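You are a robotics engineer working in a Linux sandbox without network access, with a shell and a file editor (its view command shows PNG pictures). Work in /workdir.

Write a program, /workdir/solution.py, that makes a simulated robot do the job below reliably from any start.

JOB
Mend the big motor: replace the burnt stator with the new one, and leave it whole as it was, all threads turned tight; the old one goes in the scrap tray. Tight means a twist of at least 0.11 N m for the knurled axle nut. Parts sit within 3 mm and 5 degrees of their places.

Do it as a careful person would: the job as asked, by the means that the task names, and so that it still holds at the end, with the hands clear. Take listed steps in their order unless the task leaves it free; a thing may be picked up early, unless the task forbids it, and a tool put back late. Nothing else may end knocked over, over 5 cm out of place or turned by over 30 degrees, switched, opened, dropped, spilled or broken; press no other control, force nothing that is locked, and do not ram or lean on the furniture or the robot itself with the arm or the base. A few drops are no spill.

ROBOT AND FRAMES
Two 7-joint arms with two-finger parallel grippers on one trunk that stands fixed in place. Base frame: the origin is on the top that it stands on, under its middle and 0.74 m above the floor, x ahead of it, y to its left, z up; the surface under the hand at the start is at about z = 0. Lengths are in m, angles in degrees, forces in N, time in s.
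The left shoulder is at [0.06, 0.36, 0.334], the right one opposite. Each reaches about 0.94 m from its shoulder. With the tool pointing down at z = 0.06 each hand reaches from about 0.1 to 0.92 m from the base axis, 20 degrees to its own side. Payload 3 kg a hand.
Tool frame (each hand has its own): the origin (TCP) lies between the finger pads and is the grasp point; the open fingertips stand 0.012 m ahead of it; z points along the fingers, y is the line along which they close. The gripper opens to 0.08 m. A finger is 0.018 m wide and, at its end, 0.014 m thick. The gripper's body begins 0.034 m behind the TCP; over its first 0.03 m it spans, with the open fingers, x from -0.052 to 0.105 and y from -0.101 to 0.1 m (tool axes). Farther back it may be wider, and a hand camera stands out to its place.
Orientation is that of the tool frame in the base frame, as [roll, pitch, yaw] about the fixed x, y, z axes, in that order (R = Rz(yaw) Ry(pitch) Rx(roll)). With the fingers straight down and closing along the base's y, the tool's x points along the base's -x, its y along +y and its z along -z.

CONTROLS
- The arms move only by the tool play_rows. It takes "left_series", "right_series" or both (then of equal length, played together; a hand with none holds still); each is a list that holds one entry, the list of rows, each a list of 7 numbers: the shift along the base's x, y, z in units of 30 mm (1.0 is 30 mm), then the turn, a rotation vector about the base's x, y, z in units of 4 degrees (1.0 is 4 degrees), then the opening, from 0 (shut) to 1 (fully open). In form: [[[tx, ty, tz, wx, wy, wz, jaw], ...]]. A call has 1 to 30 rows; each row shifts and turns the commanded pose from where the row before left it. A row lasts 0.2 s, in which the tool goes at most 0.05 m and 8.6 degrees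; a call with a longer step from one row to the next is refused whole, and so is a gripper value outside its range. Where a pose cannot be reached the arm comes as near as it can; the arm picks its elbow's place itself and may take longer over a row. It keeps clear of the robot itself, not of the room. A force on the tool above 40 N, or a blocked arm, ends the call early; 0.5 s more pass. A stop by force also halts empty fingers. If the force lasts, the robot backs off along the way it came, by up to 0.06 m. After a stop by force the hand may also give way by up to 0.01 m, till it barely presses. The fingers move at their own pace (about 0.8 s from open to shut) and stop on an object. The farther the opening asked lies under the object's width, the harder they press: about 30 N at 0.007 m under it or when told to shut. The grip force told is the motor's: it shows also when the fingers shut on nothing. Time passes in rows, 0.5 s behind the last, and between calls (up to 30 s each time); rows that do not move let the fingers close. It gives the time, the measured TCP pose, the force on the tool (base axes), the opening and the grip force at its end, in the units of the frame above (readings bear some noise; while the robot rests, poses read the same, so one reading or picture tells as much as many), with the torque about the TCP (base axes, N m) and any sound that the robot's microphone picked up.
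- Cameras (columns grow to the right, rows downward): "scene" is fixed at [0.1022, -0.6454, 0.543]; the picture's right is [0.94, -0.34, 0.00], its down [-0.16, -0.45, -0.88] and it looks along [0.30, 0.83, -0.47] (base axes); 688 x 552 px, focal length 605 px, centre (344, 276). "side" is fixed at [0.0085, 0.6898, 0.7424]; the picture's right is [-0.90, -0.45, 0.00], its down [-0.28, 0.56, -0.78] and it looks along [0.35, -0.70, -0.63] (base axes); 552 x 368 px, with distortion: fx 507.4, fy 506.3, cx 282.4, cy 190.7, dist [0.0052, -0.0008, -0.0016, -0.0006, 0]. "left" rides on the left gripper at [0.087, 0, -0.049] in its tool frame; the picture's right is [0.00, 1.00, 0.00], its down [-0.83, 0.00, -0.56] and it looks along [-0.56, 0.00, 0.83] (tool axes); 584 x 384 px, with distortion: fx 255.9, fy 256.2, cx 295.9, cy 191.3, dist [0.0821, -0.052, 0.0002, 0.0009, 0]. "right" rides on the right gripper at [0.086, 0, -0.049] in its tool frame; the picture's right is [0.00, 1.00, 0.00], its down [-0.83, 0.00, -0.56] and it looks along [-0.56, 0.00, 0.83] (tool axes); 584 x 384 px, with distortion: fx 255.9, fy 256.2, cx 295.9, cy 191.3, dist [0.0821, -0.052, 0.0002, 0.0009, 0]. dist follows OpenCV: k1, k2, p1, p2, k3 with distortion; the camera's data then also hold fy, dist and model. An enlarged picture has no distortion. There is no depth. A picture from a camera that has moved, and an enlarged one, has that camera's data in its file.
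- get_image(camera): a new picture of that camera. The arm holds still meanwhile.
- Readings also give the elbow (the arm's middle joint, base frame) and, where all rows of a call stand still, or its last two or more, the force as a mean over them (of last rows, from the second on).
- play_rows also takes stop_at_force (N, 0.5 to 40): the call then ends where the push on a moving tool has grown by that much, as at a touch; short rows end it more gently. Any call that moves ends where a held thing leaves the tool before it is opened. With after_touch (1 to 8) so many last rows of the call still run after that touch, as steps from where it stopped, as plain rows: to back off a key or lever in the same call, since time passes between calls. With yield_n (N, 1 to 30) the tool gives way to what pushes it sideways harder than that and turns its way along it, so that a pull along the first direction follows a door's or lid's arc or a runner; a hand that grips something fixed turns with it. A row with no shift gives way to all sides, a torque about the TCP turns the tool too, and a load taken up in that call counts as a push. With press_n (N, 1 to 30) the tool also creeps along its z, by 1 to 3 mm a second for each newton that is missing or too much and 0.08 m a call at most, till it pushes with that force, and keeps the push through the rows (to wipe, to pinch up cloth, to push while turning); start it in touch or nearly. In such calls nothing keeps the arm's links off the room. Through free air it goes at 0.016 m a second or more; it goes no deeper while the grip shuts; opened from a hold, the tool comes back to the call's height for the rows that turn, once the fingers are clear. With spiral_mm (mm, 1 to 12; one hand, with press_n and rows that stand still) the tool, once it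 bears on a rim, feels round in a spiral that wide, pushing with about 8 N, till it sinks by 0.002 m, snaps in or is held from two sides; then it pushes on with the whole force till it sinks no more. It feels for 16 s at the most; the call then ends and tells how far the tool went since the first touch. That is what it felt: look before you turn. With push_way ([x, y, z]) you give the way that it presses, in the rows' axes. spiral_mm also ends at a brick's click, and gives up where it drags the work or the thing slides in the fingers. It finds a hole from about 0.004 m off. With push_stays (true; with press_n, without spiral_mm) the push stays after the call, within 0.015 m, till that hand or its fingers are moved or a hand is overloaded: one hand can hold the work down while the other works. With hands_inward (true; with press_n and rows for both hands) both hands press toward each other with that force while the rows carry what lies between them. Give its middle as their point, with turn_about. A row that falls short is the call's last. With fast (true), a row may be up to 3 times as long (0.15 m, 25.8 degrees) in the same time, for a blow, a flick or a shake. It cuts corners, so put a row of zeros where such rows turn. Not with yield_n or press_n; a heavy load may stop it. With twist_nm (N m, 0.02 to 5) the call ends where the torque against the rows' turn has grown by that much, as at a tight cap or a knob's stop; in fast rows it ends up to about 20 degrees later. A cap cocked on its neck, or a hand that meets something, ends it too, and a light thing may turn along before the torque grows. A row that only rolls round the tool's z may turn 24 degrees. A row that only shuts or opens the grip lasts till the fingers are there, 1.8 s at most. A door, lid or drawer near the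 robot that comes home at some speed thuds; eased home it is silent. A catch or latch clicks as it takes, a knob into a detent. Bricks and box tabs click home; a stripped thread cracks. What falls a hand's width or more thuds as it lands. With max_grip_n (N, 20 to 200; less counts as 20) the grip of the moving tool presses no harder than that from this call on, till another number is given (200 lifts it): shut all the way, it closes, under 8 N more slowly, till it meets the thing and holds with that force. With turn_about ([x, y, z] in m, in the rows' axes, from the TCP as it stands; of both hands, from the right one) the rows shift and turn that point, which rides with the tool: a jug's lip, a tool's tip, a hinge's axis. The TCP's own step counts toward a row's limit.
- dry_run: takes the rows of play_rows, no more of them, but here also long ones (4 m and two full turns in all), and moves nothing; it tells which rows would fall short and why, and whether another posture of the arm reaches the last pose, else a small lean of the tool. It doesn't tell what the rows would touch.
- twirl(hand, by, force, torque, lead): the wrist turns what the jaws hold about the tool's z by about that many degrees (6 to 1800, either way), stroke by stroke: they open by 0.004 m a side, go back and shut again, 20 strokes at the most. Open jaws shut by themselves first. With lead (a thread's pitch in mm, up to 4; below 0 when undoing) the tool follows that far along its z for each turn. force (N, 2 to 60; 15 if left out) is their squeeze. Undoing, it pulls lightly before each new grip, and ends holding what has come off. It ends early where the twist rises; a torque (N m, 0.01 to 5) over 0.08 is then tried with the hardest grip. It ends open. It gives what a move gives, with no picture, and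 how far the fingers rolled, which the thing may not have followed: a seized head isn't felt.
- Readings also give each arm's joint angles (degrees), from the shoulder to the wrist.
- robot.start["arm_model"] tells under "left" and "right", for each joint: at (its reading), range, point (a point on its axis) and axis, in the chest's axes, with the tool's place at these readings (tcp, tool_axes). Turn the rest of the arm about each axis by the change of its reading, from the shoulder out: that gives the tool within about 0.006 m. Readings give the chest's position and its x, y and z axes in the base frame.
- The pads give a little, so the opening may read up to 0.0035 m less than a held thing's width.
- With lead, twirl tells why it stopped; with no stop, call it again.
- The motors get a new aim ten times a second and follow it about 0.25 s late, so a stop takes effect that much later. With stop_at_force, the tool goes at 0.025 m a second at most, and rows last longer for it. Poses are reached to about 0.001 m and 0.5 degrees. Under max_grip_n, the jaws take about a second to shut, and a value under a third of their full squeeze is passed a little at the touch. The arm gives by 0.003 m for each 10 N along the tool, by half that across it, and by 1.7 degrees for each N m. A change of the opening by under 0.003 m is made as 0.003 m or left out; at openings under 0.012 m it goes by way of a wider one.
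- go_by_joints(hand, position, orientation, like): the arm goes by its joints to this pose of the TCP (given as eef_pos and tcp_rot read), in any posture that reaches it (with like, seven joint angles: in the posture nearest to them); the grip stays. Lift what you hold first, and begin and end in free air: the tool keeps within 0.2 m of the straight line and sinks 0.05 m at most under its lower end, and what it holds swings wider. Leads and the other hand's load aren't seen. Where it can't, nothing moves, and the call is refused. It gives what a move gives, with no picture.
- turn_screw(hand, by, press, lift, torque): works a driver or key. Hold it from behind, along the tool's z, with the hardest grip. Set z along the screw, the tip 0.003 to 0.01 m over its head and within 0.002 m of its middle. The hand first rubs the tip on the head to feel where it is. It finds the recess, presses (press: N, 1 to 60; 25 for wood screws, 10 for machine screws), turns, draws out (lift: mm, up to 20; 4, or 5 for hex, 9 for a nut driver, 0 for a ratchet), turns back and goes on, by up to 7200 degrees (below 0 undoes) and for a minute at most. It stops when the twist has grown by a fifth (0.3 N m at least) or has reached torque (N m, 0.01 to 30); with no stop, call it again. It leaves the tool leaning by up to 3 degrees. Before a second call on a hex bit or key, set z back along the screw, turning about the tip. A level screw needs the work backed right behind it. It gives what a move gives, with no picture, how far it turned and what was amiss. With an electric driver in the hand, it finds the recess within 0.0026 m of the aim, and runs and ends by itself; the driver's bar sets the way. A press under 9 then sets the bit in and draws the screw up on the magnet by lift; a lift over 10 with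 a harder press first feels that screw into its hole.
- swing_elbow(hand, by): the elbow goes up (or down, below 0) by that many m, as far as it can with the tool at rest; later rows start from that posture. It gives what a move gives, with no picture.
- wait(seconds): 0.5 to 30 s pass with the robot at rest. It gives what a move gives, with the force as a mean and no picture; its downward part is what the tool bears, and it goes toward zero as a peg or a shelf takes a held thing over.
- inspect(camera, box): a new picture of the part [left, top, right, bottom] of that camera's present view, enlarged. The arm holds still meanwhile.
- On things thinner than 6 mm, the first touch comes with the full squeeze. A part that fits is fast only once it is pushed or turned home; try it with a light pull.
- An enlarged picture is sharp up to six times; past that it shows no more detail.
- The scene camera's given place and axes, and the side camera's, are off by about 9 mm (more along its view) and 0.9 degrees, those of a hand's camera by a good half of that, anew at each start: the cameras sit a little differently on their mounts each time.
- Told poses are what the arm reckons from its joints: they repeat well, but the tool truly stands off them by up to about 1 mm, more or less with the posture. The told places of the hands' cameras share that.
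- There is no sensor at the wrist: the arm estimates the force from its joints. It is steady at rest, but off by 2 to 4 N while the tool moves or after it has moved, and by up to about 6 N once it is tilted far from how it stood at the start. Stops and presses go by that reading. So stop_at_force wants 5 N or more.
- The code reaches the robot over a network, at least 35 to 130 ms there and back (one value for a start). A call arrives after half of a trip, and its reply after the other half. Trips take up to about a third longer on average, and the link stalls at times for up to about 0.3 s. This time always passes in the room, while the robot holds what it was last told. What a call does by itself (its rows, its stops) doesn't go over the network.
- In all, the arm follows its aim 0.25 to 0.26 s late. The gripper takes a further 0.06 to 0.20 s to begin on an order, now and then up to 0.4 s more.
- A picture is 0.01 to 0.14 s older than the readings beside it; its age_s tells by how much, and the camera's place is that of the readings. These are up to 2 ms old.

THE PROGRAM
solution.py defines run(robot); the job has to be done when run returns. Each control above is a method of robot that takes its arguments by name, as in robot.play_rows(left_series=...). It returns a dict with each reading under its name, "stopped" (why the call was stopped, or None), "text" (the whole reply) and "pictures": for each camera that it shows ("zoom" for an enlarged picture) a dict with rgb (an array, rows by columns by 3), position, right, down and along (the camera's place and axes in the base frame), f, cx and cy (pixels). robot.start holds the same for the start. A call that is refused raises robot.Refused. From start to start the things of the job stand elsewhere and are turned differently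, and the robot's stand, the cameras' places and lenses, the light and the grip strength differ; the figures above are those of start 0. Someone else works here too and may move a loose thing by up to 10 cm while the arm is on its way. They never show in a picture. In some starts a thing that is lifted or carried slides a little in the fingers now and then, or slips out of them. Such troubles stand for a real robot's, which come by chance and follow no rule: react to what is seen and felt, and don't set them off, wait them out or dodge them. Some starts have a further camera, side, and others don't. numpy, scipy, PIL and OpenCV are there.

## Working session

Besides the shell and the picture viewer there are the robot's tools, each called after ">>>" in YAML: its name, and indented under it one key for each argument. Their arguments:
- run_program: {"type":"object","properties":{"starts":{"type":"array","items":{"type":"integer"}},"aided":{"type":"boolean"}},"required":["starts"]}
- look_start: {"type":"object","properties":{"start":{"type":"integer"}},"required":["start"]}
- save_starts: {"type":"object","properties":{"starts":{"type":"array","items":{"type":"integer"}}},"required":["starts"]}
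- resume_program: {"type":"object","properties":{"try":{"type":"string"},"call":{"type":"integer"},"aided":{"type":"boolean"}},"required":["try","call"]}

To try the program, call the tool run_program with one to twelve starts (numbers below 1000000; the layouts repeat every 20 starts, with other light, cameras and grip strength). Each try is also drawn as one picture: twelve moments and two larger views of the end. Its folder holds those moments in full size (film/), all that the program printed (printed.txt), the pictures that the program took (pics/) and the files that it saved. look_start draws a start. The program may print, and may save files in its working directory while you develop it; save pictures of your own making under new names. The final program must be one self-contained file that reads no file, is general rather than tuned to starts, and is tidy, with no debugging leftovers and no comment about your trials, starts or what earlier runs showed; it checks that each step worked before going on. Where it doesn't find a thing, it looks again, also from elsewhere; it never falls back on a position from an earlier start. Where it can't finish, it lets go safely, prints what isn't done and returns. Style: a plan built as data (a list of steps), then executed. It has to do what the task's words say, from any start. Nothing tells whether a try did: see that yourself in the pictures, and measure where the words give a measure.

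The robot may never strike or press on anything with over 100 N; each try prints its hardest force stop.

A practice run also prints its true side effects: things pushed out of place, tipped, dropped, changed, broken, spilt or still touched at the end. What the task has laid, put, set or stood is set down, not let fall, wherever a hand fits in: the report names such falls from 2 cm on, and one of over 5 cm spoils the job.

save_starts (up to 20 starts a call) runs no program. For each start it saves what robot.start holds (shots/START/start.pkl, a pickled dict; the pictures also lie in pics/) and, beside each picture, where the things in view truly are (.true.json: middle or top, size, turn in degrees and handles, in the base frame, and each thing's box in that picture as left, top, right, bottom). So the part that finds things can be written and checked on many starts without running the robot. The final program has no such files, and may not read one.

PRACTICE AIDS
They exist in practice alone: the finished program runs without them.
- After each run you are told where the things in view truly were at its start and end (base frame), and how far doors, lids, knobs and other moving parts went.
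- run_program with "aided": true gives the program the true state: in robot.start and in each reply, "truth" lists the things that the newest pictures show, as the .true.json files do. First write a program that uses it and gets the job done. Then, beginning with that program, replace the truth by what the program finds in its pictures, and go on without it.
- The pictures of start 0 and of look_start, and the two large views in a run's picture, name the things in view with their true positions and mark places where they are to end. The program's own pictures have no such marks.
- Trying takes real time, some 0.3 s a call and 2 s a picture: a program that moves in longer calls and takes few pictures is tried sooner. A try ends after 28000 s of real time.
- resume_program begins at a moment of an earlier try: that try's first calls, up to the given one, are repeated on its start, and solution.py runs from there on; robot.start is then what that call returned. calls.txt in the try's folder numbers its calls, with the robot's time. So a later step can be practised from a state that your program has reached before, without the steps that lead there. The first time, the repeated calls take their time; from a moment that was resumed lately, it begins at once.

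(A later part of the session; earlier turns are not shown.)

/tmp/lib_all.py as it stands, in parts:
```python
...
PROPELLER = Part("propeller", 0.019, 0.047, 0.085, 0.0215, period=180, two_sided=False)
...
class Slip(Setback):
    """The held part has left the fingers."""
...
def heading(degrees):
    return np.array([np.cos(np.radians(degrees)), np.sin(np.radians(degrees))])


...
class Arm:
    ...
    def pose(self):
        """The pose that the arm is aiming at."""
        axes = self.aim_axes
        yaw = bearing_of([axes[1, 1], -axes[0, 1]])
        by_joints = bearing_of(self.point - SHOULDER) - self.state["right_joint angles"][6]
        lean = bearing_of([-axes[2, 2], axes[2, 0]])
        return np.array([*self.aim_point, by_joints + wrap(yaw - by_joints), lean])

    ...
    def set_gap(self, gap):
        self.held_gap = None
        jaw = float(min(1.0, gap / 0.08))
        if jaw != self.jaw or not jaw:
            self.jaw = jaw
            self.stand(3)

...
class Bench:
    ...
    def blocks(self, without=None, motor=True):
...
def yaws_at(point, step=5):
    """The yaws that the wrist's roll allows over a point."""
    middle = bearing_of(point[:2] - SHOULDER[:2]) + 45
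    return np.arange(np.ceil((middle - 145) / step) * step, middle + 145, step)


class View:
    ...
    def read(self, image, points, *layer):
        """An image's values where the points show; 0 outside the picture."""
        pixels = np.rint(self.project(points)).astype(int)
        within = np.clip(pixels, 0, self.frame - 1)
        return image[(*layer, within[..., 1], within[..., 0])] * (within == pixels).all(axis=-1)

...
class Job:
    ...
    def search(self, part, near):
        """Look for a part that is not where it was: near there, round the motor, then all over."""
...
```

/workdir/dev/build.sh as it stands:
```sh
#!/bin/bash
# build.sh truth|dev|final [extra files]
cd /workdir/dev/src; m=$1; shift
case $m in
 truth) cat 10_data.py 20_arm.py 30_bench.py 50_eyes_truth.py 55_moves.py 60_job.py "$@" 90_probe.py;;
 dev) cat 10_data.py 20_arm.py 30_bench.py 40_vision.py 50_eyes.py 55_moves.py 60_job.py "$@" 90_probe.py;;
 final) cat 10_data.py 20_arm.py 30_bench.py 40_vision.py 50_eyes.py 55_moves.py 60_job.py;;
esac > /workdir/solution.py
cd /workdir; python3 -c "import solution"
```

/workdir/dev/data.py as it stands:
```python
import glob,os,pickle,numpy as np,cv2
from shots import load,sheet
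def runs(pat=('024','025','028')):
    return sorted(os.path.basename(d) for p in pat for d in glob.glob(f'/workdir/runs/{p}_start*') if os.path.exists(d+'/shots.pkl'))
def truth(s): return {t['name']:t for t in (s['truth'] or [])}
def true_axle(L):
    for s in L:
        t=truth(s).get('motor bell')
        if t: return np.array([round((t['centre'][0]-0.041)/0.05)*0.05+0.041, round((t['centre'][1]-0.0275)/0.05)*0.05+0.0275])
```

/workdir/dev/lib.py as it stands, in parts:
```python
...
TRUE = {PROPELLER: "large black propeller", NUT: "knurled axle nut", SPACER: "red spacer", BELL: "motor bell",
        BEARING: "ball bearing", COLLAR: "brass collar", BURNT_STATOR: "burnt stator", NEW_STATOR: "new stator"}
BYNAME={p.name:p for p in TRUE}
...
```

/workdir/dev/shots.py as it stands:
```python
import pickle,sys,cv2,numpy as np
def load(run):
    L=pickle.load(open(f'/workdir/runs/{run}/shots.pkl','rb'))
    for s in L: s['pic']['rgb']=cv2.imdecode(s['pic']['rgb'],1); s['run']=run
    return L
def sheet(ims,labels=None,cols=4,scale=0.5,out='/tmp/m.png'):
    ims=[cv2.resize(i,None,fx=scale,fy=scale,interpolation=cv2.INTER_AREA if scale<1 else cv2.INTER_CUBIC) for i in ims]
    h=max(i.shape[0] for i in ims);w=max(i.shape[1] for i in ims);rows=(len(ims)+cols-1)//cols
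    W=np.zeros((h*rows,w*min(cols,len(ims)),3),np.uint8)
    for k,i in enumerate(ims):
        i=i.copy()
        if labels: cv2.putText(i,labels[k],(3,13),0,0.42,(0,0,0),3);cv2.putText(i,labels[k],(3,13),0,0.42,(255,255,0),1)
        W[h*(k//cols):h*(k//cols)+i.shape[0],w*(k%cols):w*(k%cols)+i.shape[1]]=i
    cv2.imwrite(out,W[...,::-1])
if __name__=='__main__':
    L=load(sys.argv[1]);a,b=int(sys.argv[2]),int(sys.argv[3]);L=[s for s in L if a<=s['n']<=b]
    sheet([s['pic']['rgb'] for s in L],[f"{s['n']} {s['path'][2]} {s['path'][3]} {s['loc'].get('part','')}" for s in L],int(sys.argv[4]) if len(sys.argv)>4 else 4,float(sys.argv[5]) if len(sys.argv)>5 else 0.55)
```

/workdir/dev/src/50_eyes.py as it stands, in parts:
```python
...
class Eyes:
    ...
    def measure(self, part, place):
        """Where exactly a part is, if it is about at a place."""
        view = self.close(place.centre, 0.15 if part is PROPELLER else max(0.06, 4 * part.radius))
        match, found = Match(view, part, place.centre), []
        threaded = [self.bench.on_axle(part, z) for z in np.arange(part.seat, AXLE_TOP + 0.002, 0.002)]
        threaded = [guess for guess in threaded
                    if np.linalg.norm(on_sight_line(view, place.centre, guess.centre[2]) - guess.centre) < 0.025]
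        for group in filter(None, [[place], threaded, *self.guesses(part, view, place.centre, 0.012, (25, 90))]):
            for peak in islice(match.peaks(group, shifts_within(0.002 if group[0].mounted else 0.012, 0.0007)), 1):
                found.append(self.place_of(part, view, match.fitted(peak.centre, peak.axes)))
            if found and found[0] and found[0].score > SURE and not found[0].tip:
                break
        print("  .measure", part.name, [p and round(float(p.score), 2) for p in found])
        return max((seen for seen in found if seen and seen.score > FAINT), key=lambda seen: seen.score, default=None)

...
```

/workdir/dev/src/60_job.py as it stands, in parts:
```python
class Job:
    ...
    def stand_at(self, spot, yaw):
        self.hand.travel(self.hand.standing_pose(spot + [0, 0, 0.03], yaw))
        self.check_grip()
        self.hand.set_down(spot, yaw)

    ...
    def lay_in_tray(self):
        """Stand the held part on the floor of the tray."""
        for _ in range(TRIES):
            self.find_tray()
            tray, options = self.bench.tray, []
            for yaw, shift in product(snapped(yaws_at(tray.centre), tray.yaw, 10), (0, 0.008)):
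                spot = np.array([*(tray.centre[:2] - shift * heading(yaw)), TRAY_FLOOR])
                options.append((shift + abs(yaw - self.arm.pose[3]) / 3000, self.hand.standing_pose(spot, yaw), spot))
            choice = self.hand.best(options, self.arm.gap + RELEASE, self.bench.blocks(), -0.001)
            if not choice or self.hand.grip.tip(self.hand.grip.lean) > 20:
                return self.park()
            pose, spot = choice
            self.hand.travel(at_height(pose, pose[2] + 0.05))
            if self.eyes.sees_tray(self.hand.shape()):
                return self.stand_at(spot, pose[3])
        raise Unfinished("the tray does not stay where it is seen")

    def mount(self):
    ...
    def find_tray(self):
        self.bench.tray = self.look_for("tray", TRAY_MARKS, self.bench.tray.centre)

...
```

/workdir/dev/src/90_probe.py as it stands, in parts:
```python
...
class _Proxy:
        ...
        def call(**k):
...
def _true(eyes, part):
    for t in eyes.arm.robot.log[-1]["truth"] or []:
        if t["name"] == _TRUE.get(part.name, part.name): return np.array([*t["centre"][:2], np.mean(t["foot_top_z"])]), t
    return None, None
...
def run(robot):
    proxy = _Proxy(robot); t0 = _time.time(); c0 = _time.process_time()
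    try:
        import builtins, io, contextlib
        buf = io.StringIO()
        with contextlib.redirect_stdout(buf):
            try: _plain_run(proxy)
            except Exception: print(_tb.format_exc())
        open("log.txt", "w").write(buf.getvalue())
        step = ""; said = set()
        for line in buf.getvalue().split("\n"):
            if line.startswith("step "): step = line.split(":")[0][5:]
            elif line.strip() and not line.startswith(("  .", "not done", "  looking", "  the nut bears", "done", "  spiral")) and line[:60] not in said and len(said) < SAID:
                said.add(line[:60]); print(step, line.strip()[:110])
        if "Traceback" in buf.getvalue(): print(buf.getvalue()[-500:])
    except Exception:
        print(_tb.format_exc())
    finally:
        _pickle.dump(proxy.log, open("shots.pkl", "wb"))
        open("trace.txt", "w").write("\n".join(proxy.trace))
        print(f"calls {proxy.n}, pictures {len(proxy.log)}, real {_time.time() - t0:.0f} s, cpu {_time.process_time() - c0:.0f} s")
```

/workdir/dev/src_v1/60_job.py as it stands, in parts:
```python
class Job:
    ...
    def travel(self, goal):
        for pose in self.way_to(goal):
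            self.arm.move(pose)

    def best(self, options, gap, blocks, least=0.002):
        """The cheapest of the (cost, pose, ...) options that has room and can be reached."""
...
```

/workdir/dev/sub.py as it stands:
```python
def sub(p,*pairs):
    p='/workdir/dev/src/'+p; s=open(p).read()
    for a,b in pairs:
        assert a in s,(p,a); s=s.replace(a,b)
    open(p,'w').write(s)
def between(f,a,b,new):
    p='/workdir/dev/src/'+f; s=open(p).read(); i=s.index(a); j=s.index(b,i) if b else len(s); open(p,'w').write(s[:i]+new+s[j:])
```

>>> run_program:
  starts: [57,50,51,52,53,55,56,58,59,60]
  aided: true

```text
start 57: the program ran to its end; ended at 901 s after 488 calls; force stops 0; side effects: none; picture: runs/033_start57/film.png
truly, at the start (base frame, m): new stator middle [0.124, 0.126, 0.007], turned -16.0 degrees; motor bell middle [0.291, 0.278, 0.07], turned -90.0 degrees; large black propeller middle [0.291, 0.278, 0.108], turned -90.0 degrees; lift scrap top [0.234, 0.033, 0.004], turned 158.0 degrees; motor leaflet middle [0.595, 0.194, 0.133], turned -90.0 degrees
truly, at the end (base frame, m): new stator middle [0.291, 0.278, 0.056], turned -30.0 degrees; motor bell middle [0.29, 0.278, 0.07], turned -90.0 degrees; large black propeller middle [0.29, 0.278, 0.108], turned -90.0 degrees; burnt stator middle [0.235, 0.031, 0.011], turned 101.0 degrees; lift scrap top [0.234, 0.033, 0.004], turned 158.0 degrees; scrap tray middle [0.234, 0.033, 0.014], turned 158.0 degrees; motor leaflet middle [0.595, 0.194, 0.133], turned -90.0 degrees
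14 brass collar: the fingers shut to 0.0000 m
calls 488, pictures 81, real 339 s, cpu 27 s

start 50: the program ran to its end; ended at 886 s after 449 calls; force stops 0; side effects: none; picture: runs/033_start50/film.png
truly, at the start (base frame, m): new stator middle [0.197, 0.014, 0.007], turned 17.0 degrees; motor bell middle [0.241, 0.128, 0.07], turned -90.0 degrees; large black propeller middle [0.241, 0.127, 0.108], turned -90.0 degrees; lift scrap top [0.339, -0.14, 0.004], turned -79.0 degrees; motor leaflet middle [0.52, 0.211, 0.133], turned -81.0 degrees; scrap tray middle [0.339, -0.14, 0.014], turned -79.0 degrees
truly, at the end (base frame, m): new stator middle [0.241, 0.128, 0.056], turned 120.0 degrees; motor bell middle [0.241, 0.127, 0.07], turned -150.0 degrees; large black propeller middle [0.241, 0.127, 0.108], turned -90.0 degrees; burnt stator middle [0.339, -0.139, 0.011], turned -148.0 degrees; lift scrap top [0.339, -0.14, 0.004], turned -79.0 degrees; scrap tray middle [0.339, -0.14, 0.014], turned -79.0 degrees; motor leaflet middle [0.52, 0.211, 0.133], turned -81.0 degrees; main board middle [0.276, -0.443, 0.019], turned -2.0 degrees
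calls 449, pictures 79, real 329 s, cpu 25 s

start 51: the program ran to its end; ended at 922 s after 492 calls; force stops 0; side effects: none; picture: runs/033_start51/film.png
truly, at the start (base frame, m): new stator middle [0.112, -0.069, 0.007], turned 47.0 degrees; motor bell middle [0.241, 0.128, 0.07], turned -90.0 degrees; large black propeller middle [0.241, 0.128, 0.108], turned -90.0 degrees; lift scrap top [0.223, -0.124, 0.004], turned -87.0 degrees; motor leaflet middle [0.493, 0.248, 0.133], turned -104.0 degrees
truly, at the end (base frame, m): new stator middle [0.241, 0.127, 0.056], turned 90.0 degrees; motor bell middle [0.241, 0.128, 0.07], turned -60.0 degrees; large black propeller middle [0.241, 0.128, 0.108], turned -90.0 degrees; burnt stator middle [0.225, -0.124, 0.011], turned -156.0 degrees; lift scrap top [0.223, -0.124, 0.004], turned -87.0 degrees; scrap tray middle [0.223, -0.124, 0.014], turned -87.0 degrees; motor leaflet middle [0.493, 0.248, 0.133], turned -104.0 degrees; main board middle [0.276, -0.442, 0.019], turned -2.0 degrees
12 burnt stator: it slipped out of the fingers
12 WRONG 255 burnt stator [ 1.1776  0.1319 47.7676] 0 0
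12 WRONG 261 burnt stator [ 1.1776  0.1319 22.8142] 0 0
calls 492, pictures 89, real 342 s, cpu 29 s

start 52: the program ran to its end; ended at 863 s after 447 calls; force stops 0; side effects: none; picture: runs/033_start52/film.png
truly, at the start (base frame, m): new stator middle [0.33, 0.057, 0.007], turned 31.0 degrees; motor bell middle [0.241, 0.178, 0.07], turned -90.0 degrees; large black propeller middle [0.241, 0.177, 0.108], turned -90.0 degrees; lift scrap top [0.268, -0.074, 0.004], turned -133.0 degrees; motor leaflet middle [0.536, 0.159, 0.133], turned -85.0 degrees; scrap tray middle [0.268, -0.074, 0.014], turned -133.0 degrees
truly, at the end (base frame, m): new stator middle [0.241, 0.178, 0.056], turned -29.0 degrees; motor bell middle [0.241, 0.177, 0.07], turned -91.0 degrees; large black propeller middle [0.241, 0.177, 0.108], turned -90.0 degrees; burnt stator middle [0.27, -0.074, 0.011], turned 8.0 degrees; lift scrap top [0.268, -0.074, 0.004], turned -133.0 degrees; scrap tray middle [0.268, -0.074, 0.014], turned -133.0 degrees; motor leaflet middle [0.536, 0.159, 0.133], turned -85.0 degrees; main board middle [0.276, -0.393, 0.019], turned -2.0 degrees
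calls 447, pictures 79, real 317 s, cpu 25 s

start 53: the program ran to its end; ended at 870 s after 451 calls; force stops 0; side effects: none; picture: runs/033_start53/film.png
truly, at the start (base frame, m): new stator middle [0.26, -0.054, 0.007], turned -130.0 degrees; motor bell middle [0.241, 0.128, 0.07], turned -90.0 degrees; large black propeller middle [0.241, 0.127, 0.108], turned -90.0 degrees; lift scrap top [0.232, -0.175, 0.004], turned -113.0 degrees; motor leaflet middle [0.519, 0.175, 0.133], turned -95.0 degrees
truly, at the end (base frame, m): new stator middle [0.241, 0.127, 0.056], turned -90.0 degrees; motor bell middle [0.241, 0.127, 0.07], turned -91.0 degrees; large black propeller middle [0.241, 0.127, 0.108], turned -90.0 degrees; burnt stator middle [0.233, -0.174, 0.011], turned 176.0 degrees; lift scrap top [0.232, -0.175, 0.004], turned -113.0 degrees; scrap tray middle [0.232, -0.175, 0.014], turned -113.0 degrees; main board middle [0.276, -0.443, 0.019], turned -2.0 degrees; motor leaflet middle [0.519, 0.175, 0.133], turned -95.0 degrees
calls 451, pictures 79, real 331 s, cpu 24 s

start 55: the program ran to its end; ended at 872 s after 446 calls; force stops 0; side effects: none; picture: runs/033_start55/film.png
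truly, at the start (base frame, m): new stator middle [0.124, -0.051, 0.007], turned 111.0 degrees; motor bell middle [0.291, 0.128, 0.07], turned -90.0 degrees; large black propeller middle [0.291, 0.127, 0.108], turned -90.0 degrees; lift scrap top [0.268, -0.135, 0.004], turned -125.0 degrees; motor leaflet middle [0.547, 0.033, 0.133], turned -74.0 degrees
truly, at the end (base frame, m): new stator middle [0.291, 0.128, 0.056], turned 180.0 degrees; motor bell middle [0.291, 0.127, 0.07], turned 180.0 degrees; large black propeller middle [0.291, 0.127, 0.108], turned -90.0 degrees; burnt stator middle [0.268, -0.136, 0.011], turned -126.0 degrees; lift scrap top [0.268, -0.135, 0.004], turned -125.0 degrees; scrap tray middle [0.268, -0.135, 0.014], turned -125.0 degrees; motor leaflet middle [0.547, 0.033, 0.133], turned -74.0 degrees; main board middle [0.326, -0.443, 0.019], turned -2.0 degrees
5 WRONG 94 new stator [-0.5046  1.7177  4.    ] 0 0
calls 446, pictures 79, real 330 s, cpu 24 s

start 56: the program ran to its end; ended at 883 s after 454 calls; force stops 0; side effects: none; picture: runs/033_start56/film.png
truly, at the start (base frame, m): new stator middle [0.295, -0.088, 0.007], turned 84.0 degrees; motor bell middle [0.291, 0.078, 0.07], turned -90.0 degrees; large black propeller middle [0.291, 0.077, 0.108], turned -90.0 degrees; lift scrap top [0.158, -0.134, 0.004], turned -127.0 degrees; motor leaflet middle [0.499, 0.112, 0.133], turned -70.0 degrees
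truly, at the end (base frame, m): new stator middle [0.291, 0.078, 0.056], turned 90.0 degrees; motor bell middle [0.291, 0.077, 0.07], turned -91.0 degrees; large black propeller middle [0.291, 0.077, 0.108], turned -90.0 degrees; burnt stator middle [0.16, -0.133, 0.011], turned -89.0 degrees; lift scrap top [0.158, -0.134, 0.004], turned -127.0 degrees; scrap tray middle [0.158, -0.134, 0.014], turned -127.0 degrees; motor leaflet middle [0.499, 0.112, 0.133], turned -70.0 degrees
calls 454, pictures 82, real 337 s, cpu 25 s

start 58: the program ran to its end; ended at 889 s after 451 calls; force stops 0; side effects: none; picture: runs/033_start58/film.png
truly, at the start (base frame, m): new stator middle [0.252, -0.138, 0.007], turned 165.0 degrees; motor bell middle [0.291, 0.128, 0.07], turned -90.0 degrees; large black propeller middle [0.291, 0.127, 0.108], turned -90.0 degrees; lift scrap top [0.355, -0.025, 0.004], turned -27.0 degrees; motor leaflet middle [0.583, -0.012, 0.133], turned -91.0 degrees; scrap tray middle [0.355, -0.025, 0.014], turned -27.0 degrees
truly, at the end (base frame, m): new stator middle [0.291, 0.127, 0.056], turned -180.0 degrees; motor bell middle [0.29, 0.127, 0.07], turned -89.0 degrees; large black propeller middle [0.29, 0.127, 0.108], turned -90.0 degrees; burnt stator middle [0.353, -0.024, 0.011], turned -111.0 degrees; lift scrap top [0.355, -0.025, 0.004], turned -27.0 degrees; scrap tray middle [0.355, -0.025, 0.014], turned -27.0 degrees; motor leaflet middle [0.583, -0.012, 0.133], turned -91.0 degrees
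calls 451, pictures 79, real 337 s, cpu 26 s

start 59: the program ran to its end; ended at 872 s after 461 calls; force stops 0; side effects: none; picture: runs/033_start59/film.png
truly, at the start (base frame, m): new stator middle [0.331, 0.057, 0.007], turned -137.0 degrees; motor bell middle [0.291, 0.228, 0.07], turned -90.0 degrees; large black propeller middle [0.291, 0.227, 0.108], turned -90.0 degrees; lift scrap top [0.168, -0.025, 0.004], turned -75.0 degrees; motor leaflet middle [0.548, 0.256, 0.133], turned -85.0 degrees
truly, at the end (base frame, m): new stator middle [0.291, 0.227, 0.056], turned 60.0 degrees; motor bell middle [0.291, 0.227, 0.07], turned -120.0 degrees; large black propeller middle [0.291, 0.227, 0.108], turned -90.0 degrees; burnt stator middle [0.168, -0.026, 0.011], turned -70.0 degrees; lift scrap top [0.168, -0.025, 0.004], turned -75.0 degrees; scrap tray middle [0.168, -0.025, 0.014], turned -75.0 degrees; motor leaflet middle [0.548, 0.256, 0.133], turned -85.0 degrees
calls 461, pictures 80, real 334 s, cpu 25 s

start 60: the program ran to its end; ended at 864 s after 445 calls; force stops 0; side effects: none; picture: runs/033_start60/film.png
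truly, at the start (base frame, m): new stator middle [0.271, 0.042, 0.007], turned 165.0 degrees; motor bell middle [0.291, 0.178, 0.07], turned -90.0 degrees; large black propeller middle [0.291, 0.178, 0.108], turned -90.0 degrees; lift scrap top [0.259, -0.157, 0.004], turned -65.0 degrees; motor leaflet middle [0.582, 0.191, 0.133], turned -82.0 degrees
truly, at the end (base frame, m): new stator middle [0.291, 0.177, 0.056], turned -180.0 degrees; motor bell middle [0.291, 0.177, 0.07], turned -90.0 degrees; large black propeller middle [0.291, 0.177, 0.108], turned -90.0 degrees; burnt stator middle [0.26, -0.158, 0.011], turned -85.0 degrees; lift scrap top [0.259, -0.157, 0.004], turned -65.0 degrees; scrap tray middle [0.259, -0.157, 0.014], turned -65.0 degrees; main board middle [0.326, -0.392, 0.019], turned -2.0 degrees; motor leaflet middle [0.582, 0.191, 0.133], turned -82.0 degrees
calls 445, pictures 79, real 325 s, cpu 27 s
```

```bash
cd /workdir/dev; rm -rf keep1; cp -r src keep1; cat > t_slips.py <<'E'
from lib import *
import re,sys
for r in runs(sys.argv[1].split(',')):
    T=open(f'/workdir/runs/{r}/trace.txt').read().split('\n'); ev=[l for l in T if 'left the tool' in l]
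    if not ev: continue
    L=load(r); ax=true_axle(L)
    for l in ev:
        n=int(l.split()[0]); nxt=[s for s in L if s['n']>n and s['loc'].get('part')]
        if not nxt: continue
        p=BYNAME[nxt[0]['loc']['part']]; t=next((truth(s)[TRUE[p]] for s in nxt[:8] if TRUE[p] in truth(s)),None)
        P=np.array(re.search(r'p=\[(.*?)\]',l).group(1).split(','),float)
        print(r[2:],n,p.name,l.split()[3 if 't= ' not in l else 4][5:34],'hand',(P-[*ax,0]).round(2),'->',t and ((np.array(t['centre'])-[*ax,0]).round(3),t['tilt']))
E
python3 t_slips.py 02,03 2>&1 | tail -40; ls ../runs | cut -c1-3 | uniq -c | tr '\n' ' '; sed -i "s/{p}_start\*/{p}*_start*/" data.py; python3 t_slips.py 02,03 | cut -c1-150
```

```text
      1 002       1 003       1 004       1 005       1 006       1 007       1 008       1 009       1 010       1 011       1 012       1 013       1 014       1 015       1 016       1 017       1 018       1 019       2 020       1 021       1 022       4 023      12 024       6 025       1 026       1 027      10 028       6 029       8 030       1 031       8 032      10 033 0_start7 88 red spacer move<travel<set_down hand [-0.09  0.    0.15] -> (array([-0.024, -0.048,  0.015]), 0)
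3_start0 70 knurled nut move<travel<set_down hand [-0.08 -0.03  0.15] -> (array([-0.081, -0.069,  0.006]), 180)
4_start14 343 burnt stator feel<lift<fetch hand [-0.13 -0.14  0.04] -> (array([-0.13 , -0.14 ,  0.007]), 0)
4_start3 56 propeller move<travel<stand_at hand [0.09 0.1  0.06] -> (array([0.086, 0.096, 0.024]), 0)
4_start3 359 burnt stator move<travel<stand_at hand [-0.05  0.15  0.06] -> (array([-0.046,  0.152,  0.007]), 0)
4_start9 117 bell feel<lift<fetch hand [-0.   -0.    0.12] -> (array([-0.   ,  0.001,  0.07 ]), 0)
5_start0 75 knurled nut feel<lift<fetch hand [-0.   -0.    0.14] -> (array([0.   , 0.   , 0.112]), 0)
5_start14 384 bell move<travel<stand_at hand [-0.12 -0.08  0.06] -> (array([-0.121, -0.075,  0.02 ]), 0)
5_start17 75 knurled nut feel<set_down<stand_at hand [-0.02 -0.11  0.03] -> (array([-0.024, -0.114,  0.006]), 0)
5_start17 173 burnt stator move<travel<lay_in_tray hand [0.   0.   0.31] -> (array([ 0.   , -0.001,  0.056]), 0)
8_start21 173 burnt stator feel<lift<fetch hand [0.  0.  0.1] -> (array([ 0.   , -0.001,  0.056]), 0)
8_start22 93 red spacer move<travel<stand_at hand [-0.05 -0.12  0.14] -> (array([-0.033, -0.072,  0.007]), 0)
8_start22 263 bell move<travel<mount hand [ 0.21 -0.21  0.18] -> (array([ 0.201, -0.209,  0.02 ]), 0)
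8_start27 294 red spacer move<travel<mount hand [-0.05  0.03  0.14] -> (array([-0.069,  0.041,  0.007]), 0)
8_start34 178 new stator move<travel<stand_at hand [-0.01 -0.16  0.04] -> (array([-0.006, -0.164,  0.007]), 0)
8_start34 317 knurled nut move<travel<mount hand [ 0.04 -0.11  0.12] -> (array([ 0.046, -0.104,  0.006]), 0)
8_start37 50 propeller move<travel<stand_at hand [ 0.12 -0.06  0.06] -> (array([ 0.116, -0.061,  0.024]), 0)
9_start46 92 knurled nut feel<lift<fetch hand [-0.    0.    0.14] -> (array([-0.   ,  0.   ,  0.112]), 0)
0_start54 101 propeller move<lift<fetch hand [-0.   -0.03  0.13] -> (array([-0.001,  0.001,  0.109]), 0)
2_start46 166 bell feel<lift<fetch hand [-0.   -0.    0.11] -> (array([-0.   , -0.001,  0.07 ]), 0)
2_start46 345 bell feel<lift<fetch hand [0.06 0.11 0.05] -> (array([0.061, 0.114, 0.02 ]), 0)
3_start51 247 burnt stator feel<lift<fetch hand [-0.    0.    0.08] -> (array([-0.   , -0.001,  0.056]), 0)
```

```bash
cd /workdir/dev; python3 - <<'E'
from sub import *
sub('60_job.py',('''            self.find_tray()
            tray, options = self.bench.tray, []
''','''            tray, options = self.bench.tray, []
'''),
('''                return self.stand_at(spot, pose[3])
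        raise''','''                return self.stand_at(spot, pose[3])
            self.find_tray()
        raise'''))
sub('50_eyes.py',('''[[place], threaded, *self''','''[[place], threaded[:1], threaded[1:], *self'''))
E
cat > src/x_drop.py <<'E'

SAID = 14
_rng = None; _dropped = set()
def _dropper(name, chance):
    plain = getattr(Job, name)
    def step(self):
        global _rng
        if _rng is None: _rng = np.random.default_rng(int(1e7 * abs(self.eyes.correction[0])))
        part = self.hand.held
        if part in _dropped or len(_dropped) >= 3 or _rng.random() > chance * (0.3 if part is PROPELLER else 1): return plain(self)
        near = _rng.random() < 0.5
        for _ in range(6):
            spot = self.bench.axle + (_rng.uniform(0.005, 0.04) if near else _rng.uniform(0.08, 0.16)) * heading(_rng.uniform(0, 360))
            lean = part.lean if near else _rng.uniform(50, 75)
            options = [(abs(yaw - 90) / 1000, np.array([*spot, z, yaw, lean])) for yaw in yaws_at(spot, 20) for z in ((0.16, 0.18) if near else (0.09,))]
            choice = self.hand.best(options, 0.07, self.bench.blocks(), 0.005)
            if choice: break
        else: return plain(self)
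        _dropped.add(part); self.hand.travel(choice[0]); self.arm.set_gap(part.opening + 0.005); self.arm.call("wait", seconds=1.5)
        self.arm.call("get_image", camera="side" if "side" in self.arm.robot.start["pictures"] else "scene")
        c, t = _true(self.eyes, part)
        raise Slip(f"DROP {'near' if near else 'leaned'} {t and ((c - [*self.bench.axle, 0]).round(3), t['tilt'])}")
    setattr(Job, name, step)
_dropper("park", 0.3); _dropper("mount", 0.3); _dropper("lay_in_tray", 0.3)
E
sed -i 's/"  spiral"))/"  spiral", "  HEARD"))/' src/90_probe.py; ./build.sh dev x_drop.py
```

```text
(no output)
```

>>> run_program:
  starts: [61,62,63,64,65,66,67,68]
  aided: true

```text
start 61: the program ran to its end; ended at 2234 s after 553 calls; force stops 0; side effects: none; picture: runs/034_start61/film.png
truly, at the start (base frame, m): new stator middle [0.31, -0.095, 0.007], turned 17.0 degrees; motor bell middle [0.291, 0.078, 0.07], turned -90.0 degrees; large black propeller middle [0.291, 0.077, 0.108], turned -90.0 degrees; lift scrap top [0.173, -0.12, 0.004], turned -106.0 degrees; motor leaflet middle [0.59, -0.021, 0.133], turned -95.0 degrees
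truly, at the end (base frame, m): new stator middle [0.291, 0.077, 0.056], turned 30.0 degrees; brass collar middle [0.291, 0.077, 0.067], turned -80.0 degrees; motor bell middle [0.291, 0.078, 0.07], turned -42.0 degrees; red spacer middle [0.291, 0.078, 0.092], turned -102.0 degrees; knurled axle nut middle [0.291, 0.078, 0.105], turned 99.0 degrees; large black propeller middle [0.376, 0.175, 0.024], turned -80.0 degrees; burnt stator middle [0.173, -0.121, 0.011], turned -105.0 degrees; scrap tray middle [0.173, -0.12, 0.014], turned -106.0 degrees; motor leaflet middle [0.59, -0.021, 0.133], turned -95.0 degrees
15 bearing: the fingers shut to 0.0000 m
15 WRONG 303 bearing [-1.3768 -0.2831  2.2358] 11 0
18 knurled nut: DROP leaned (array([ 0.005, -0.119,  0.006]), 180)
18 WRONG 401 knurled nut [-110.1469  -73.8122    4.    ] 0 180
18 the nut is not tight
18 stopped: it failed three times
calls 553, pictures 90, real 842 s, cpu 30 s

start 62: the program ran to its end; ended at 590 s after 1097 calls; force stops 0; side effects: none; picture: runs/034_start62/film.png
truly, at the start (base frame, m): new stator middle [0.273, 0.089, 0.007], turned -86.0 degrees; motor bell middle [0.291, 0.228, 0.07], turned -90.0 degrees; large black propeller middle [0.291, 0.227, 0.108], turned -90.0 degrees; lift scrap top [0.368, 0.02, 0.004], turned -90.0 degrees; motor leaflet middle [0.491, 0.321, 0.133], turned -99.0 degrees; scrap tray middle [0.368, 0.02, 0.014], turned -90.0 degrees
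truly, at the end (base frame, m): new stator middle [0.273, 0.089, 0.007], turned -86.0 degrees; brass collar middle [0.291, 0.228, 0.067], turned -90.0 degrees; ball bearing middle [0.291, 0.228, 0.076], turned -91.0 degrees; motor bell middle [0.531, 0.098, 0.023], turned 172.0 degrees; red spacer middle [0.207, 0.04, 0.007], turned -100.0 degrees; knurled axle nut middle [0.291, 0.328, 0.006], turned -118.0 degrees; large black propeller middle [0.149, 0.125, 0.024], turned -100.0 degrees; burnt stator middle [0.291, 0.228, 0.056], turned -90.0 degrees; lift scrap top [0.368, 0.02, 0.004], turned -90.0 degrees; main board middle [0.326, -0.343, 0.019], turned -2.0 degrees; blue stick gimbal middle [0.246, -0.448, 0.025], turned -95.0 degrees; scrap tray middle [0.368, 0.02, 0.014], turned -90.0 degrees; red stick gimbal middle [0.246, -0.532, 0.025], turned -86.0 degrees; transmitter face shell middle [0.381, -0.482, 0.019], turned -88.0 degrees
9 bell: DROP near (array([-0.013, -0.088,  0.025]), 90)
9 bell: it slipped out of the fingers
9 WRONG 210 bell [ 1.1305  0.9798 -2.5   ] 180 168
9 MISSED 217 bell 168
9 WRONG 239 bell [-209.6347  114.2144  103.3243] 180 168
9 WRONG 245 bell [-218.9363  117.2882   80.2376] 180 168
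9 MISSED 317 bell 168
9 WRONG 1082 bell [-131.1071 -527.3931    6.5   ] 90 168
9 stopped: the bell is nowhere to be seen
calls 1097, pictures 118, real 449 s, cpu 84 s

start 63: the program ran to its end; ended at 528 s after 299 calls; force stops 0; side effects: none; picture: runs/034_start63/film.png
truly, at the start (base frame, m): new stator middle [0.183, -0.047, 0.007], turned -156.0 degrees; motor bell middle [0.241, 0.128, 0.07], turned -90.0 degrees; large black propeller middle [0.241, 0.127, 0.108], turned -90.0 degrees; lift scrap top [0.17, -0.157, 0.004], turned -78.0 degrees; motor leaflet middle [0.539, 0.212, 0.133], turned -96.0 degrees
truly, at the end (base frame, m): new stator middle [0.36, 0.149, 0.007], turned -89.0 degrees; brass collar middle [0.233, 0.013, 0.004], turned -140.0 degrees; ball bearing middle [0.145, 0.041, 0.004], turned -122.0 degrees; motor bell middle [0.335, 0.017, 0.02], turned -100.0 degrees; red spacer middle [0.199, -0.018, 0.007], turned 70.0 degrees; knurled axle nut middle [0.141, 0.128, 0.006], turned -154.0 degrees; large black propeller middle [0.331, 0.224, 0.024], turned -109.0 degrees; burnt stator middle [0.17, -0.157, 0.011], turned -148.0 degrees; lift scrap top [0.17, -0.157, 0.004], turned -78.0 degrees; motor leaflet middle [0.539, 0.212, 0.133], turned -96.0 degrees
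8 red spacer: DROP leaned (array([-0.042, -0.145,  0.007]), 180)
10 bearing: it slipped out of the fingers
13 new stator: DROP leaned (array([0.119, 0.022, 0.007]), 0)
13 stopped: the hand cannot get at the new stator
calls 299, pictures 56, real 206 s, cpu 24 s

start 64: the program ran to its end; ended at 487 s after 257 calls; force stops 0; side effects: none; picture: runs/034_start64/film.png
truly, at the start (base frame, m): new stator middle [0.374, 0.044, 0.007], turned 27.0 degrees; motor bell middle [0.291, 0.178, 0.07], turned -90.0 degrees; large black propeller middle [0.291, 0.178, 0.108], turned -90.0 degrees; lift scrap top [0.19, 0.036, 0.004], turned 67.0 degrees; motor leaflet middle [0.574, 0.272, 0.133], turned -97.0 degrees
truly, at the end (base frame, m): new stator middle [0.374, 0.044, 0.007], turned 27.0 degrees; brass collar middle [0.299, 0.034, 0.004], turned -60.0 degrees; ball bearing middle [0.257, 0.174, 0.012], turned -68.0 degrees; motor bell middle [0.297, 0.293, 0.02], turned -140.0 degrees; red spacer middle [0.306, 0.079, 0.007], turned -120.0 degrees; knurled axle nut middle [0.179, 0.148, 0.006], turned -134.0 degrees; large black propeller middle [0.377, 0.275, 0.024], turned -80.0 degrees; burnt stator middle [0.175, 0.266, 0.007], turned -110.0 degrees; lift scrap top [0.19, 0.036, 0.004], turned 67.0 degrees; scrap tray middle [0.19, 0.036, 0.014], turned 67.0 degrees; motor leaflet middle [0.574, 0.272, 0.133], turned -97.0 degrees
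10 bearing: DROP near (array([-0.034, -0.004,  0.012]), 180)
10 WRONG 212 bearing [-0.353   0.2458 -4.    ] 0 180
10 stopped: the hand cannot get at the bearing
calls 257, pictures 47, real 186 s, cpu 23 s

start 65: the program ran to its end; ended at 490 s after 266 calls; force stops 0; side effects: lift stator burnt was dropped, not set down; picture: runs/034_start65/film.png
truly, at the start (base frame, m): new stator middle [0.27, 0.046, 0.007], turned -170.0 degrees; motor bell middle [0.291, 0.178, 0.07], turned -90.0 degrees; large black propeller middle [0.291, 0.178, 0.108], turned -90.0 degrees; lift scrap top [0.254, -0.089, 0.004], turned -124.0 degrees; motor leaflet middle [0.494, 0.169, 0.133], turned -95.0 degrees
truly, at the end (base frame, m): new stator middle [0.27, 0.046, 0.007], turned -170.0 degrees; brass collar middle [0.238, 0.129, 0.012], turned -101.0 degrees; ball bearing middle [0.345, 0.012, 0.004], turned 180.0 degrees; motor bell middle [0.224, 0.306, 0.02], turned -60.0 degrees; red spacer middle [0.344, 0.279, 0.007], turned -160.0 degrees; knurled axle nut middle [0.291, 0.278, 0.006], turned -116.0 degrees; large black propeller middle [0.154, 0.131, 0.024], turned -100.0 degrees; burnt stator middle [0.215, 0.254, 0.007], turned -30.0 degrees; lift scrap top [0.254, -0.089, 0.004], turned -124.0 degrees; motor leaflet middle [0.494, 0.169, 0.133], turned -95.0 degrees; scrap tray middle [0.254, -0.089, 0.014], turned -124.0 degrees
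11 brass collar: DROP near (array([-0.054, -0.05 ,  0.012]), 0)
11 WRONG 226 brass collar [ 0.4652  0.2926 -8.    ] 0 0
11 WRONG 233 brass collar [ 1.839   1.6391 -4.    ] 0 0
11 burnt stator: DROP near (array([-0.077,  0.075,  0.007]), 0)
11 stopped: the hand cannot get at the brass collar
calls 266, pictures 51, real 189 s, cpu 23 s

start 66: the program ran to its end; ended at 616 s after 735 calls; force stops 0; side effects: none; picture: runs/034_start66/film.png
truly, at the start (base frame, m): new stator middle [0.098, -0.04, 0.007], turned -47.0 degrees; motor bell middle [0.191, 0.178, 0.07], turned -90.0 degrees; large black propeller middle [0.191, 0.178, 0.108], turned -90.0 degrees; lift scrap top [0.225, -0.014, 0.004], turned -84.0 degrees; motor leaflet middle [0.432, 0.133, 0.133], turned -81.0 degrees
truly, at the end (base frame, m): new stator middle [0.098, -0.04, 0.007], turned -47.0 degrees; brass collar middle [0.191, 0.178, 0.067], turned -90.0 degrees; ball bearing middle [0.191, 0.178, 0.076], turned -90.0 degrees; motor bell middle [0.268, 0.183, 0.021], turned 169.0 degrees; red spacer middle [0.206, 0.079, 0.007], turned -80.0 degrees; knurled axle nut middle [0.131, 0.062, 0.006], turned -175.0 degrees; large black propeller middle [0.358, -0.153, 0.024], turned -160.0 degrees; burnt stator middle [0.191, 0.178, 0.056], turned -90.0 degrees; lift scrap top [0.225, -0.014, 0.004], turned -84.0 degrees; main board middle [0.226, -0.392, 0.019], turned -2.0 degrees; scrap tray middle [0.225, -0.014, 0.014], turned -84.0 degrees; blue stick gimbal middle [0.146, -0.497, 0.025], turned -95.0 degrees; transmitter face shell middle [0.281, -0.532, 0.019], turned -88.0 degrees
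9 bell: DROP leaned (array([0.077, 0.006, 0.022]), 175)
9 WRONG 234 bell [-77.4344  -5.9017  43.1278] 180 175
9 MISSED 241 bell 175
9 MISSED 259 bell 175
9 MISSED 280 bell 175
9 WRONG 286 bell [-77.4344  -5.9017  43.9701] 180 175
9 MISSED 287 bell 175
9 stopped: the bell is nowhere to be seen
calls 735, pictures 104, real 341 s, cpu 63 s

start 67: the program ran to its end; ended at 573 s after 343 calls; force stops 0; side effects: lift bearing on the floor; picture: runs/034_start67/film.png
truly, at the start (base frame, m): new stator middle [0.246, 0.2, 0.007], turned -68.0 degrees; motor bell middle [0.291, 0.078, 0.07], turned -90.0 degrees; large black propeller middle [0.291, 0.078, 0.108], turned -90.0 degrees; lift scrap top [0.291, -0.17, 0.004], turned 78.0 degrees; motor leaflet middle [0.561, 0.057, 0.133], turned -110.0 degrees; scrap tray middle [0.291, -0.17, 0.014], turned 78.0 degrees
truly, at the end (base frame, m): new stator middle [0.291, 0.078, 0.056], turned 0.0 degrees; brass collar middle [0.291, 0.077, 0.067], turned -60.0 degrees; motor bell middle [0.299, -0.038, 0.02], turned -80.0 degrees; red spacer middle [0.193, 0.137, 0.007], turned -80.0 degrees; knurled axle nut middle [0.191, 0.079, 0.006], turned -154.0 degrees; large black propeller middle [0.397, 0.178, 0.024], turned -80.0 degrees; burnt stator middle [0.291, -0.169, 0.011], turned 168.0 degrees; lift scrap top [0.291, -0.17, 0.004], turned 78.0 degrees; scrap tray middle [0.291, -0.17, 0.014], turned 78.0 degrees
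15 bearing: DROP leaned (array([-0.711,  0.136, -0.728]), 90)
15 WRONG 315 bearing [ 660.7687 -133.4453  744.    ] 90 90
15 WRONG 335 bearing [ 391.3931 -185.5738  744.    ] 90 90
15 WRONG 336 bearing [ 423.3955 -186.5261  748.    ] 90 90
15 WRONG 337 bearing [ 426.0743 -186.5179  748.    ] 90 90
15 WRONG 342 bearing [ 416.1827 -195.7399  750.6788] 90 90
15 stopped: the hand cannot get at the bearing
calls 343, pictures 73, real 229 s, cpu 31 s

start 68: the program ran to its end; ended at 456 s after 249 calls; force stops 0; side effects: none; picture: runs/034_start68/film.png
truly, at the start (base frame, m): new stator middle [0.214, 0.053, 0.007], turned 58.0 degrees; motor bell middle [0.241, 0.228, 0.07], turned -90.0 degrees; large black propeller middle [0.241, 0.227, 0.108], turned -90.0 degrees; lift scrap top [0.188, -0.075, 0.004], turned -75.0 degrees; motor leaflet middle [0.506, 0.09, 0.133], turned -107.0 degrees
truly, at the end (base frame, m): new stator middle [0.214, 0.053, 0.007], turned 58.0 degrees; brass collar middle [0.121, 0.277, 0.004], turned -137.0 degrees; ball bearing middle [0.287, 0.043, 0.004], turned -100.0 degrees; motor bell middle [0.322, 0.107, 0.02], turned -80.0 degrees; red spacer middle [0.256, 0.129, 0.007], turned -101.0 degrees; knurled axle nut middle [0.155, 0.131, 0.006], turned -174.0 degrees; large black propeller middle [0.355, 0.287, 0.024], turned -100.0 degrees; burnt stator middle [0.241, 0.228, 0.056], turned -90.0 degrees; lift scrap top [0.188, -0.075, 0.004], turned -75.0 degrees; motor leaflet middle [0.506, 0.09, 0.133], turned -107.0 degrees; scrap tray middle [0.188, -0.075, 0.014], turned -75.0 degrees
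7 knurled nut: it slipped out of the fingers
11 brass collar: DROP near (array([-0.12 ,  0.05 ,  0.004]), 180)
11 WRONG 248 brass collar [4.1393 0.6729 8.    ] 0 180
11 stopped: the hand cannot get at the brass collar
calls 249, pictures 45, real 180 s, cpu 21 s
```

```bash
cd /workdir/dev; grep -A26 "DROP" ../runs/034_start61/log.txt | grep -E "insert|twirl|spiral" | cut -c1-120 | head -5; grep "\.place.*knurled" ../runs/034_start61/log.txt | cut -d' ' -f4 | tr '\n' ' '; OMP_NUM_THREADS=1 python3 t_show.py 034_start61:401,415 034_start62:210,217,239 034_start66:241 034_start67:315,336,342 | cut -c1-150; python3 -c "
import cv2; a=cv2.imread('/tmp/m.png'); cv2.imwrite('/tmp/m.png',cv2.resize(a,None,fx=.85,fy=.85,interpolation=3))"
```

```text
  .insert False -0.0015 [-0.1, -0.1, -0.4]
  .twirl None 1030.0 [0.2899 0.078  0.1168]
  .twirl None 1080.0 [0.2905 0.0776 0.1136]
  .twirl None 1080.0 [0.2904 0.0773 0.112 ]
  .twirl None 900.0 [0.2908 0.0774 0.1129]
121 140 378 399 400 401 406 411 458 462 472 482 493 503 513 525 535 545 start61 401 fit 0.44 tip 89 [-110.  -72.    4.] [0.35, 0.37, 0.37, 0.44] ([0.295, -0.041, 0.006], 180)
start62 210 fit 0.48 tip 178 [ 1.  1. -4.] [0.48, 0.0, 0.48, 0.19, 0.19] ([0.531, 0.098, 0.023], 168)
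start62 217 fit 0.22 tip 91 [9. 3. 7.] [0.22] ([0.531, 0.098, 0.023], 168)
start62 239 fit 0.46 tip 89 [-210.  128.    6.] [0.4, 0.31, 0.46, 0.4] ([0.531, 0.098, 0.023], 168)
start66 241 fit 0.33 tip 178 [ 2.  2. -1.] [0.3, 0.24, 0.33, 0.23, 0.0] ([0.268, 0.183, 0.021], 175)
start67 315 fit 0.46 tip 90 [ 661. -133.  746.] [0.46, 0.46] ([-0.42, 0.215, -0.728], 90)
start67 336 fit 0.59 tip 88 [ 425. -187.  746.] [0.49, 0.59] ([-0.42, 0.215, -0.728], 90)
start67 342 fit 0.57 tip 93 [ 416. -196.  751.] [0.47, 0.57] ([-0.42, 0.215, -0.728], 90)
```

View /tmp/m.png

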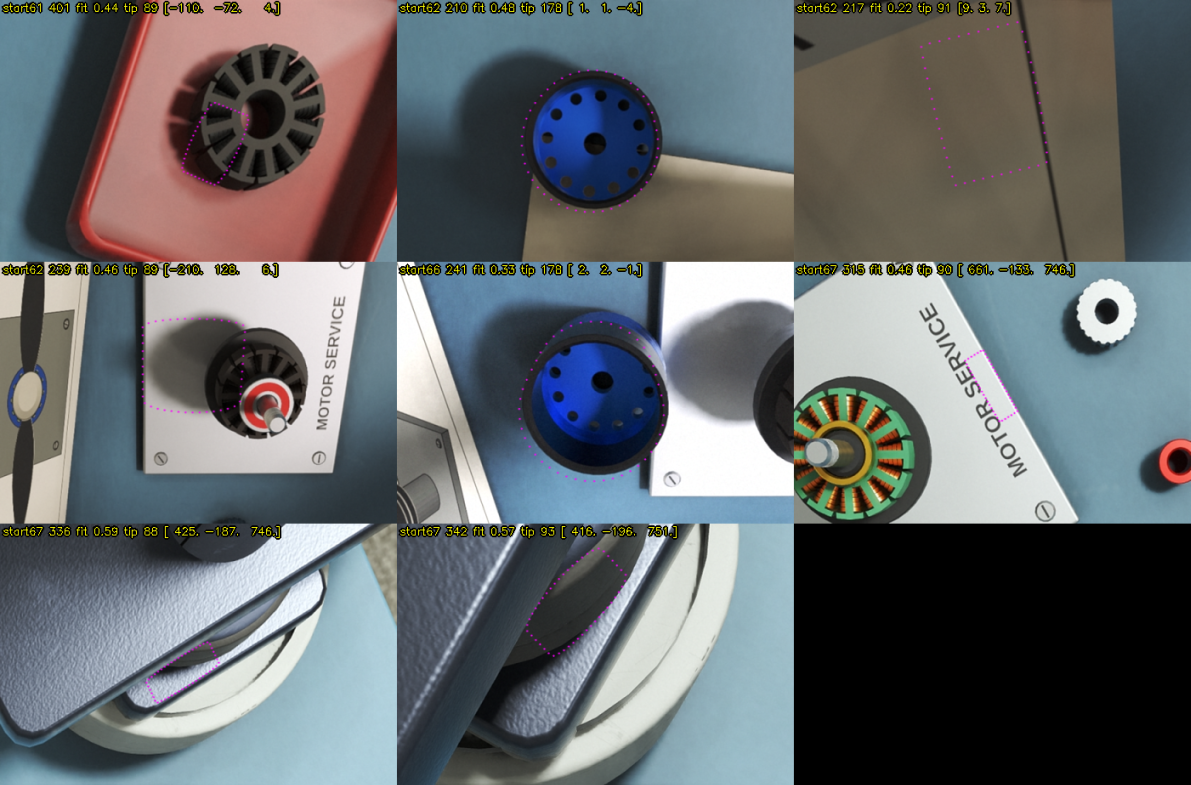

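```bash
cd /workdir/runs; for f in 03[023]*/log.txt 034_start61/log.txt; do sed -n '/^step 18/,/^step 19/p' $f | grep -E "insert|spiral|twirl" | sed -E 's/\[-?[0-9.]+, .*//; s/.twirl (None|the twist.*for)/T/; s/\[[0-9.]+ +[0-9.]+ +/z/; s/spiral.* (\S+)$/S\1/' | head -7 | tr -d '\n' | sed -E 's/ +/ /g; s/.insert/I/g' | cut -c1-170; echo; done | grep . | tail -16; grep "\.place.*knurled" 034_start61/log.txt | sed -n '7,11p' | cut -c1-130; grep -h "insert" 03[23]*/log.txt | awk '{print $2}' | sort | uniq -c; grep -c spiral 03[23]*/log.txt | cut -d: -f2 | tr '\n' ' '; cd ../dev; python3 - <<'E'
from shots import *
L=load('034_start61'); S=[s for s in L if s['n'] in (378,411,458)]+[s for s in L if 'in_hand' in s['path'] and s['loc']['part']=='knurled nut'][-3::2]+[s for s in L if s['n']==121]
sheet([s['pic']['rgb'][30:354,110:474] for s in S],[str(s['n']) for s in S],3,1)
E
```

```text
 I True 0.0006 T 1050.0 z0.1163] T 900.0 z0.1136] T 184.0 z0.1131]
 I True 0.0011 T 725.0 z0.1174] T 931.0 z0.1148] T 486.0 z0.1132]
 I True 0.0003 T 1040.0 z0.1177] T 900.0 z0.1153] T 312.0 z0.1129]
 I True 0.0005 T 1000.0 z0.1166] T 880.0 z0.1131] T 276.0 z0.1127]
 I True 0.0005 T 1030.0 z0.1201] T 360.0 z0.1162] T 280.0 z0.1146] T 280.0 z0.1138] T 183.0 z0.1146]
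 I True 0.0007 T 1010.0 z0.1178] T 910.0 z0.1132] T 249.0 z0.1133]
 I True 0.0009 T 1010.0 z0.117 ] T 910.0 z0.114 ] T 209.0 z0.113 ]
 I True 0.0006 T 1050.0 z0.1159] T 900.0 z0.1139] T 199.0 z0.1126]
 I True 0.0004 T 1020.0 z0.1161] T 900.0 z0.1127] T 209.0 z0.113 ]
 I True 0.0004 T 1020.0 z0.1152] T 900.0 z0.1126] T 249.0 z0.1126]
 I True 0.0011 T 1020.0 z0.1172] T 900.0 z0.1139] T 220.0 z0.1134]
 I True 0.0008 T 1040.0 z0.117 ] T 900.0 z0.1125] T 224.0 z0.1131]
 I True 0.0014 T 1020.0 z0.1188] T 900.0 z0.1149] T 235.0 z0.113 ]
 I True 0.0004 T 1050.0 z0.1168] T 900.0 z0.1134] T 209.0 z0.1122]
 I True 0.0004 T 1050.0 z0.1172] T 900.0 z0.1135] T 223.0 z0.1124]
 I False -0.0015 T 1030.0 z0.1168] T 1080.0 z0.1136] T 1080.0 z0.112 ] T 900.0 z0.1129] T 1070.0 z0.1112] T 900.0 z0.1128]
  .place 406 knurled nut (array([ 0.2945, -0.04  ,  0.006 ]), -5, 0, False) ([0.295, -0.041, 0.006], -121.0, 180)
  .place 411 knurled nut (array([ 0.2938, -0.0408,  0.006 ]), -5, 0, False) ([0.295, -0.041, 0.006], -121.0, 180)
  .place 458 knurled nut (array([0.2899, 0.0781, 0.105 ]), 0, 0, True) ([0.291, 0.077, 0.105], 109.0, 180)
  .place 462 knurled nut (array([0.2899, 0.0781, 0.105 ]), 1, 0, True) ([0.291, 0.077, 0.105], 109.0, 180)
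  .place 472 knurled nut (array([0.2899, 0.0781, 0.105 ]), 1, 0, True) ([0.291, 0.077, 0.105], 106.0, 180)
     44 False
     86 True
0 3 0 1 2 0 2 0 0 1 1 2 0 0 1 2 2 0 
```

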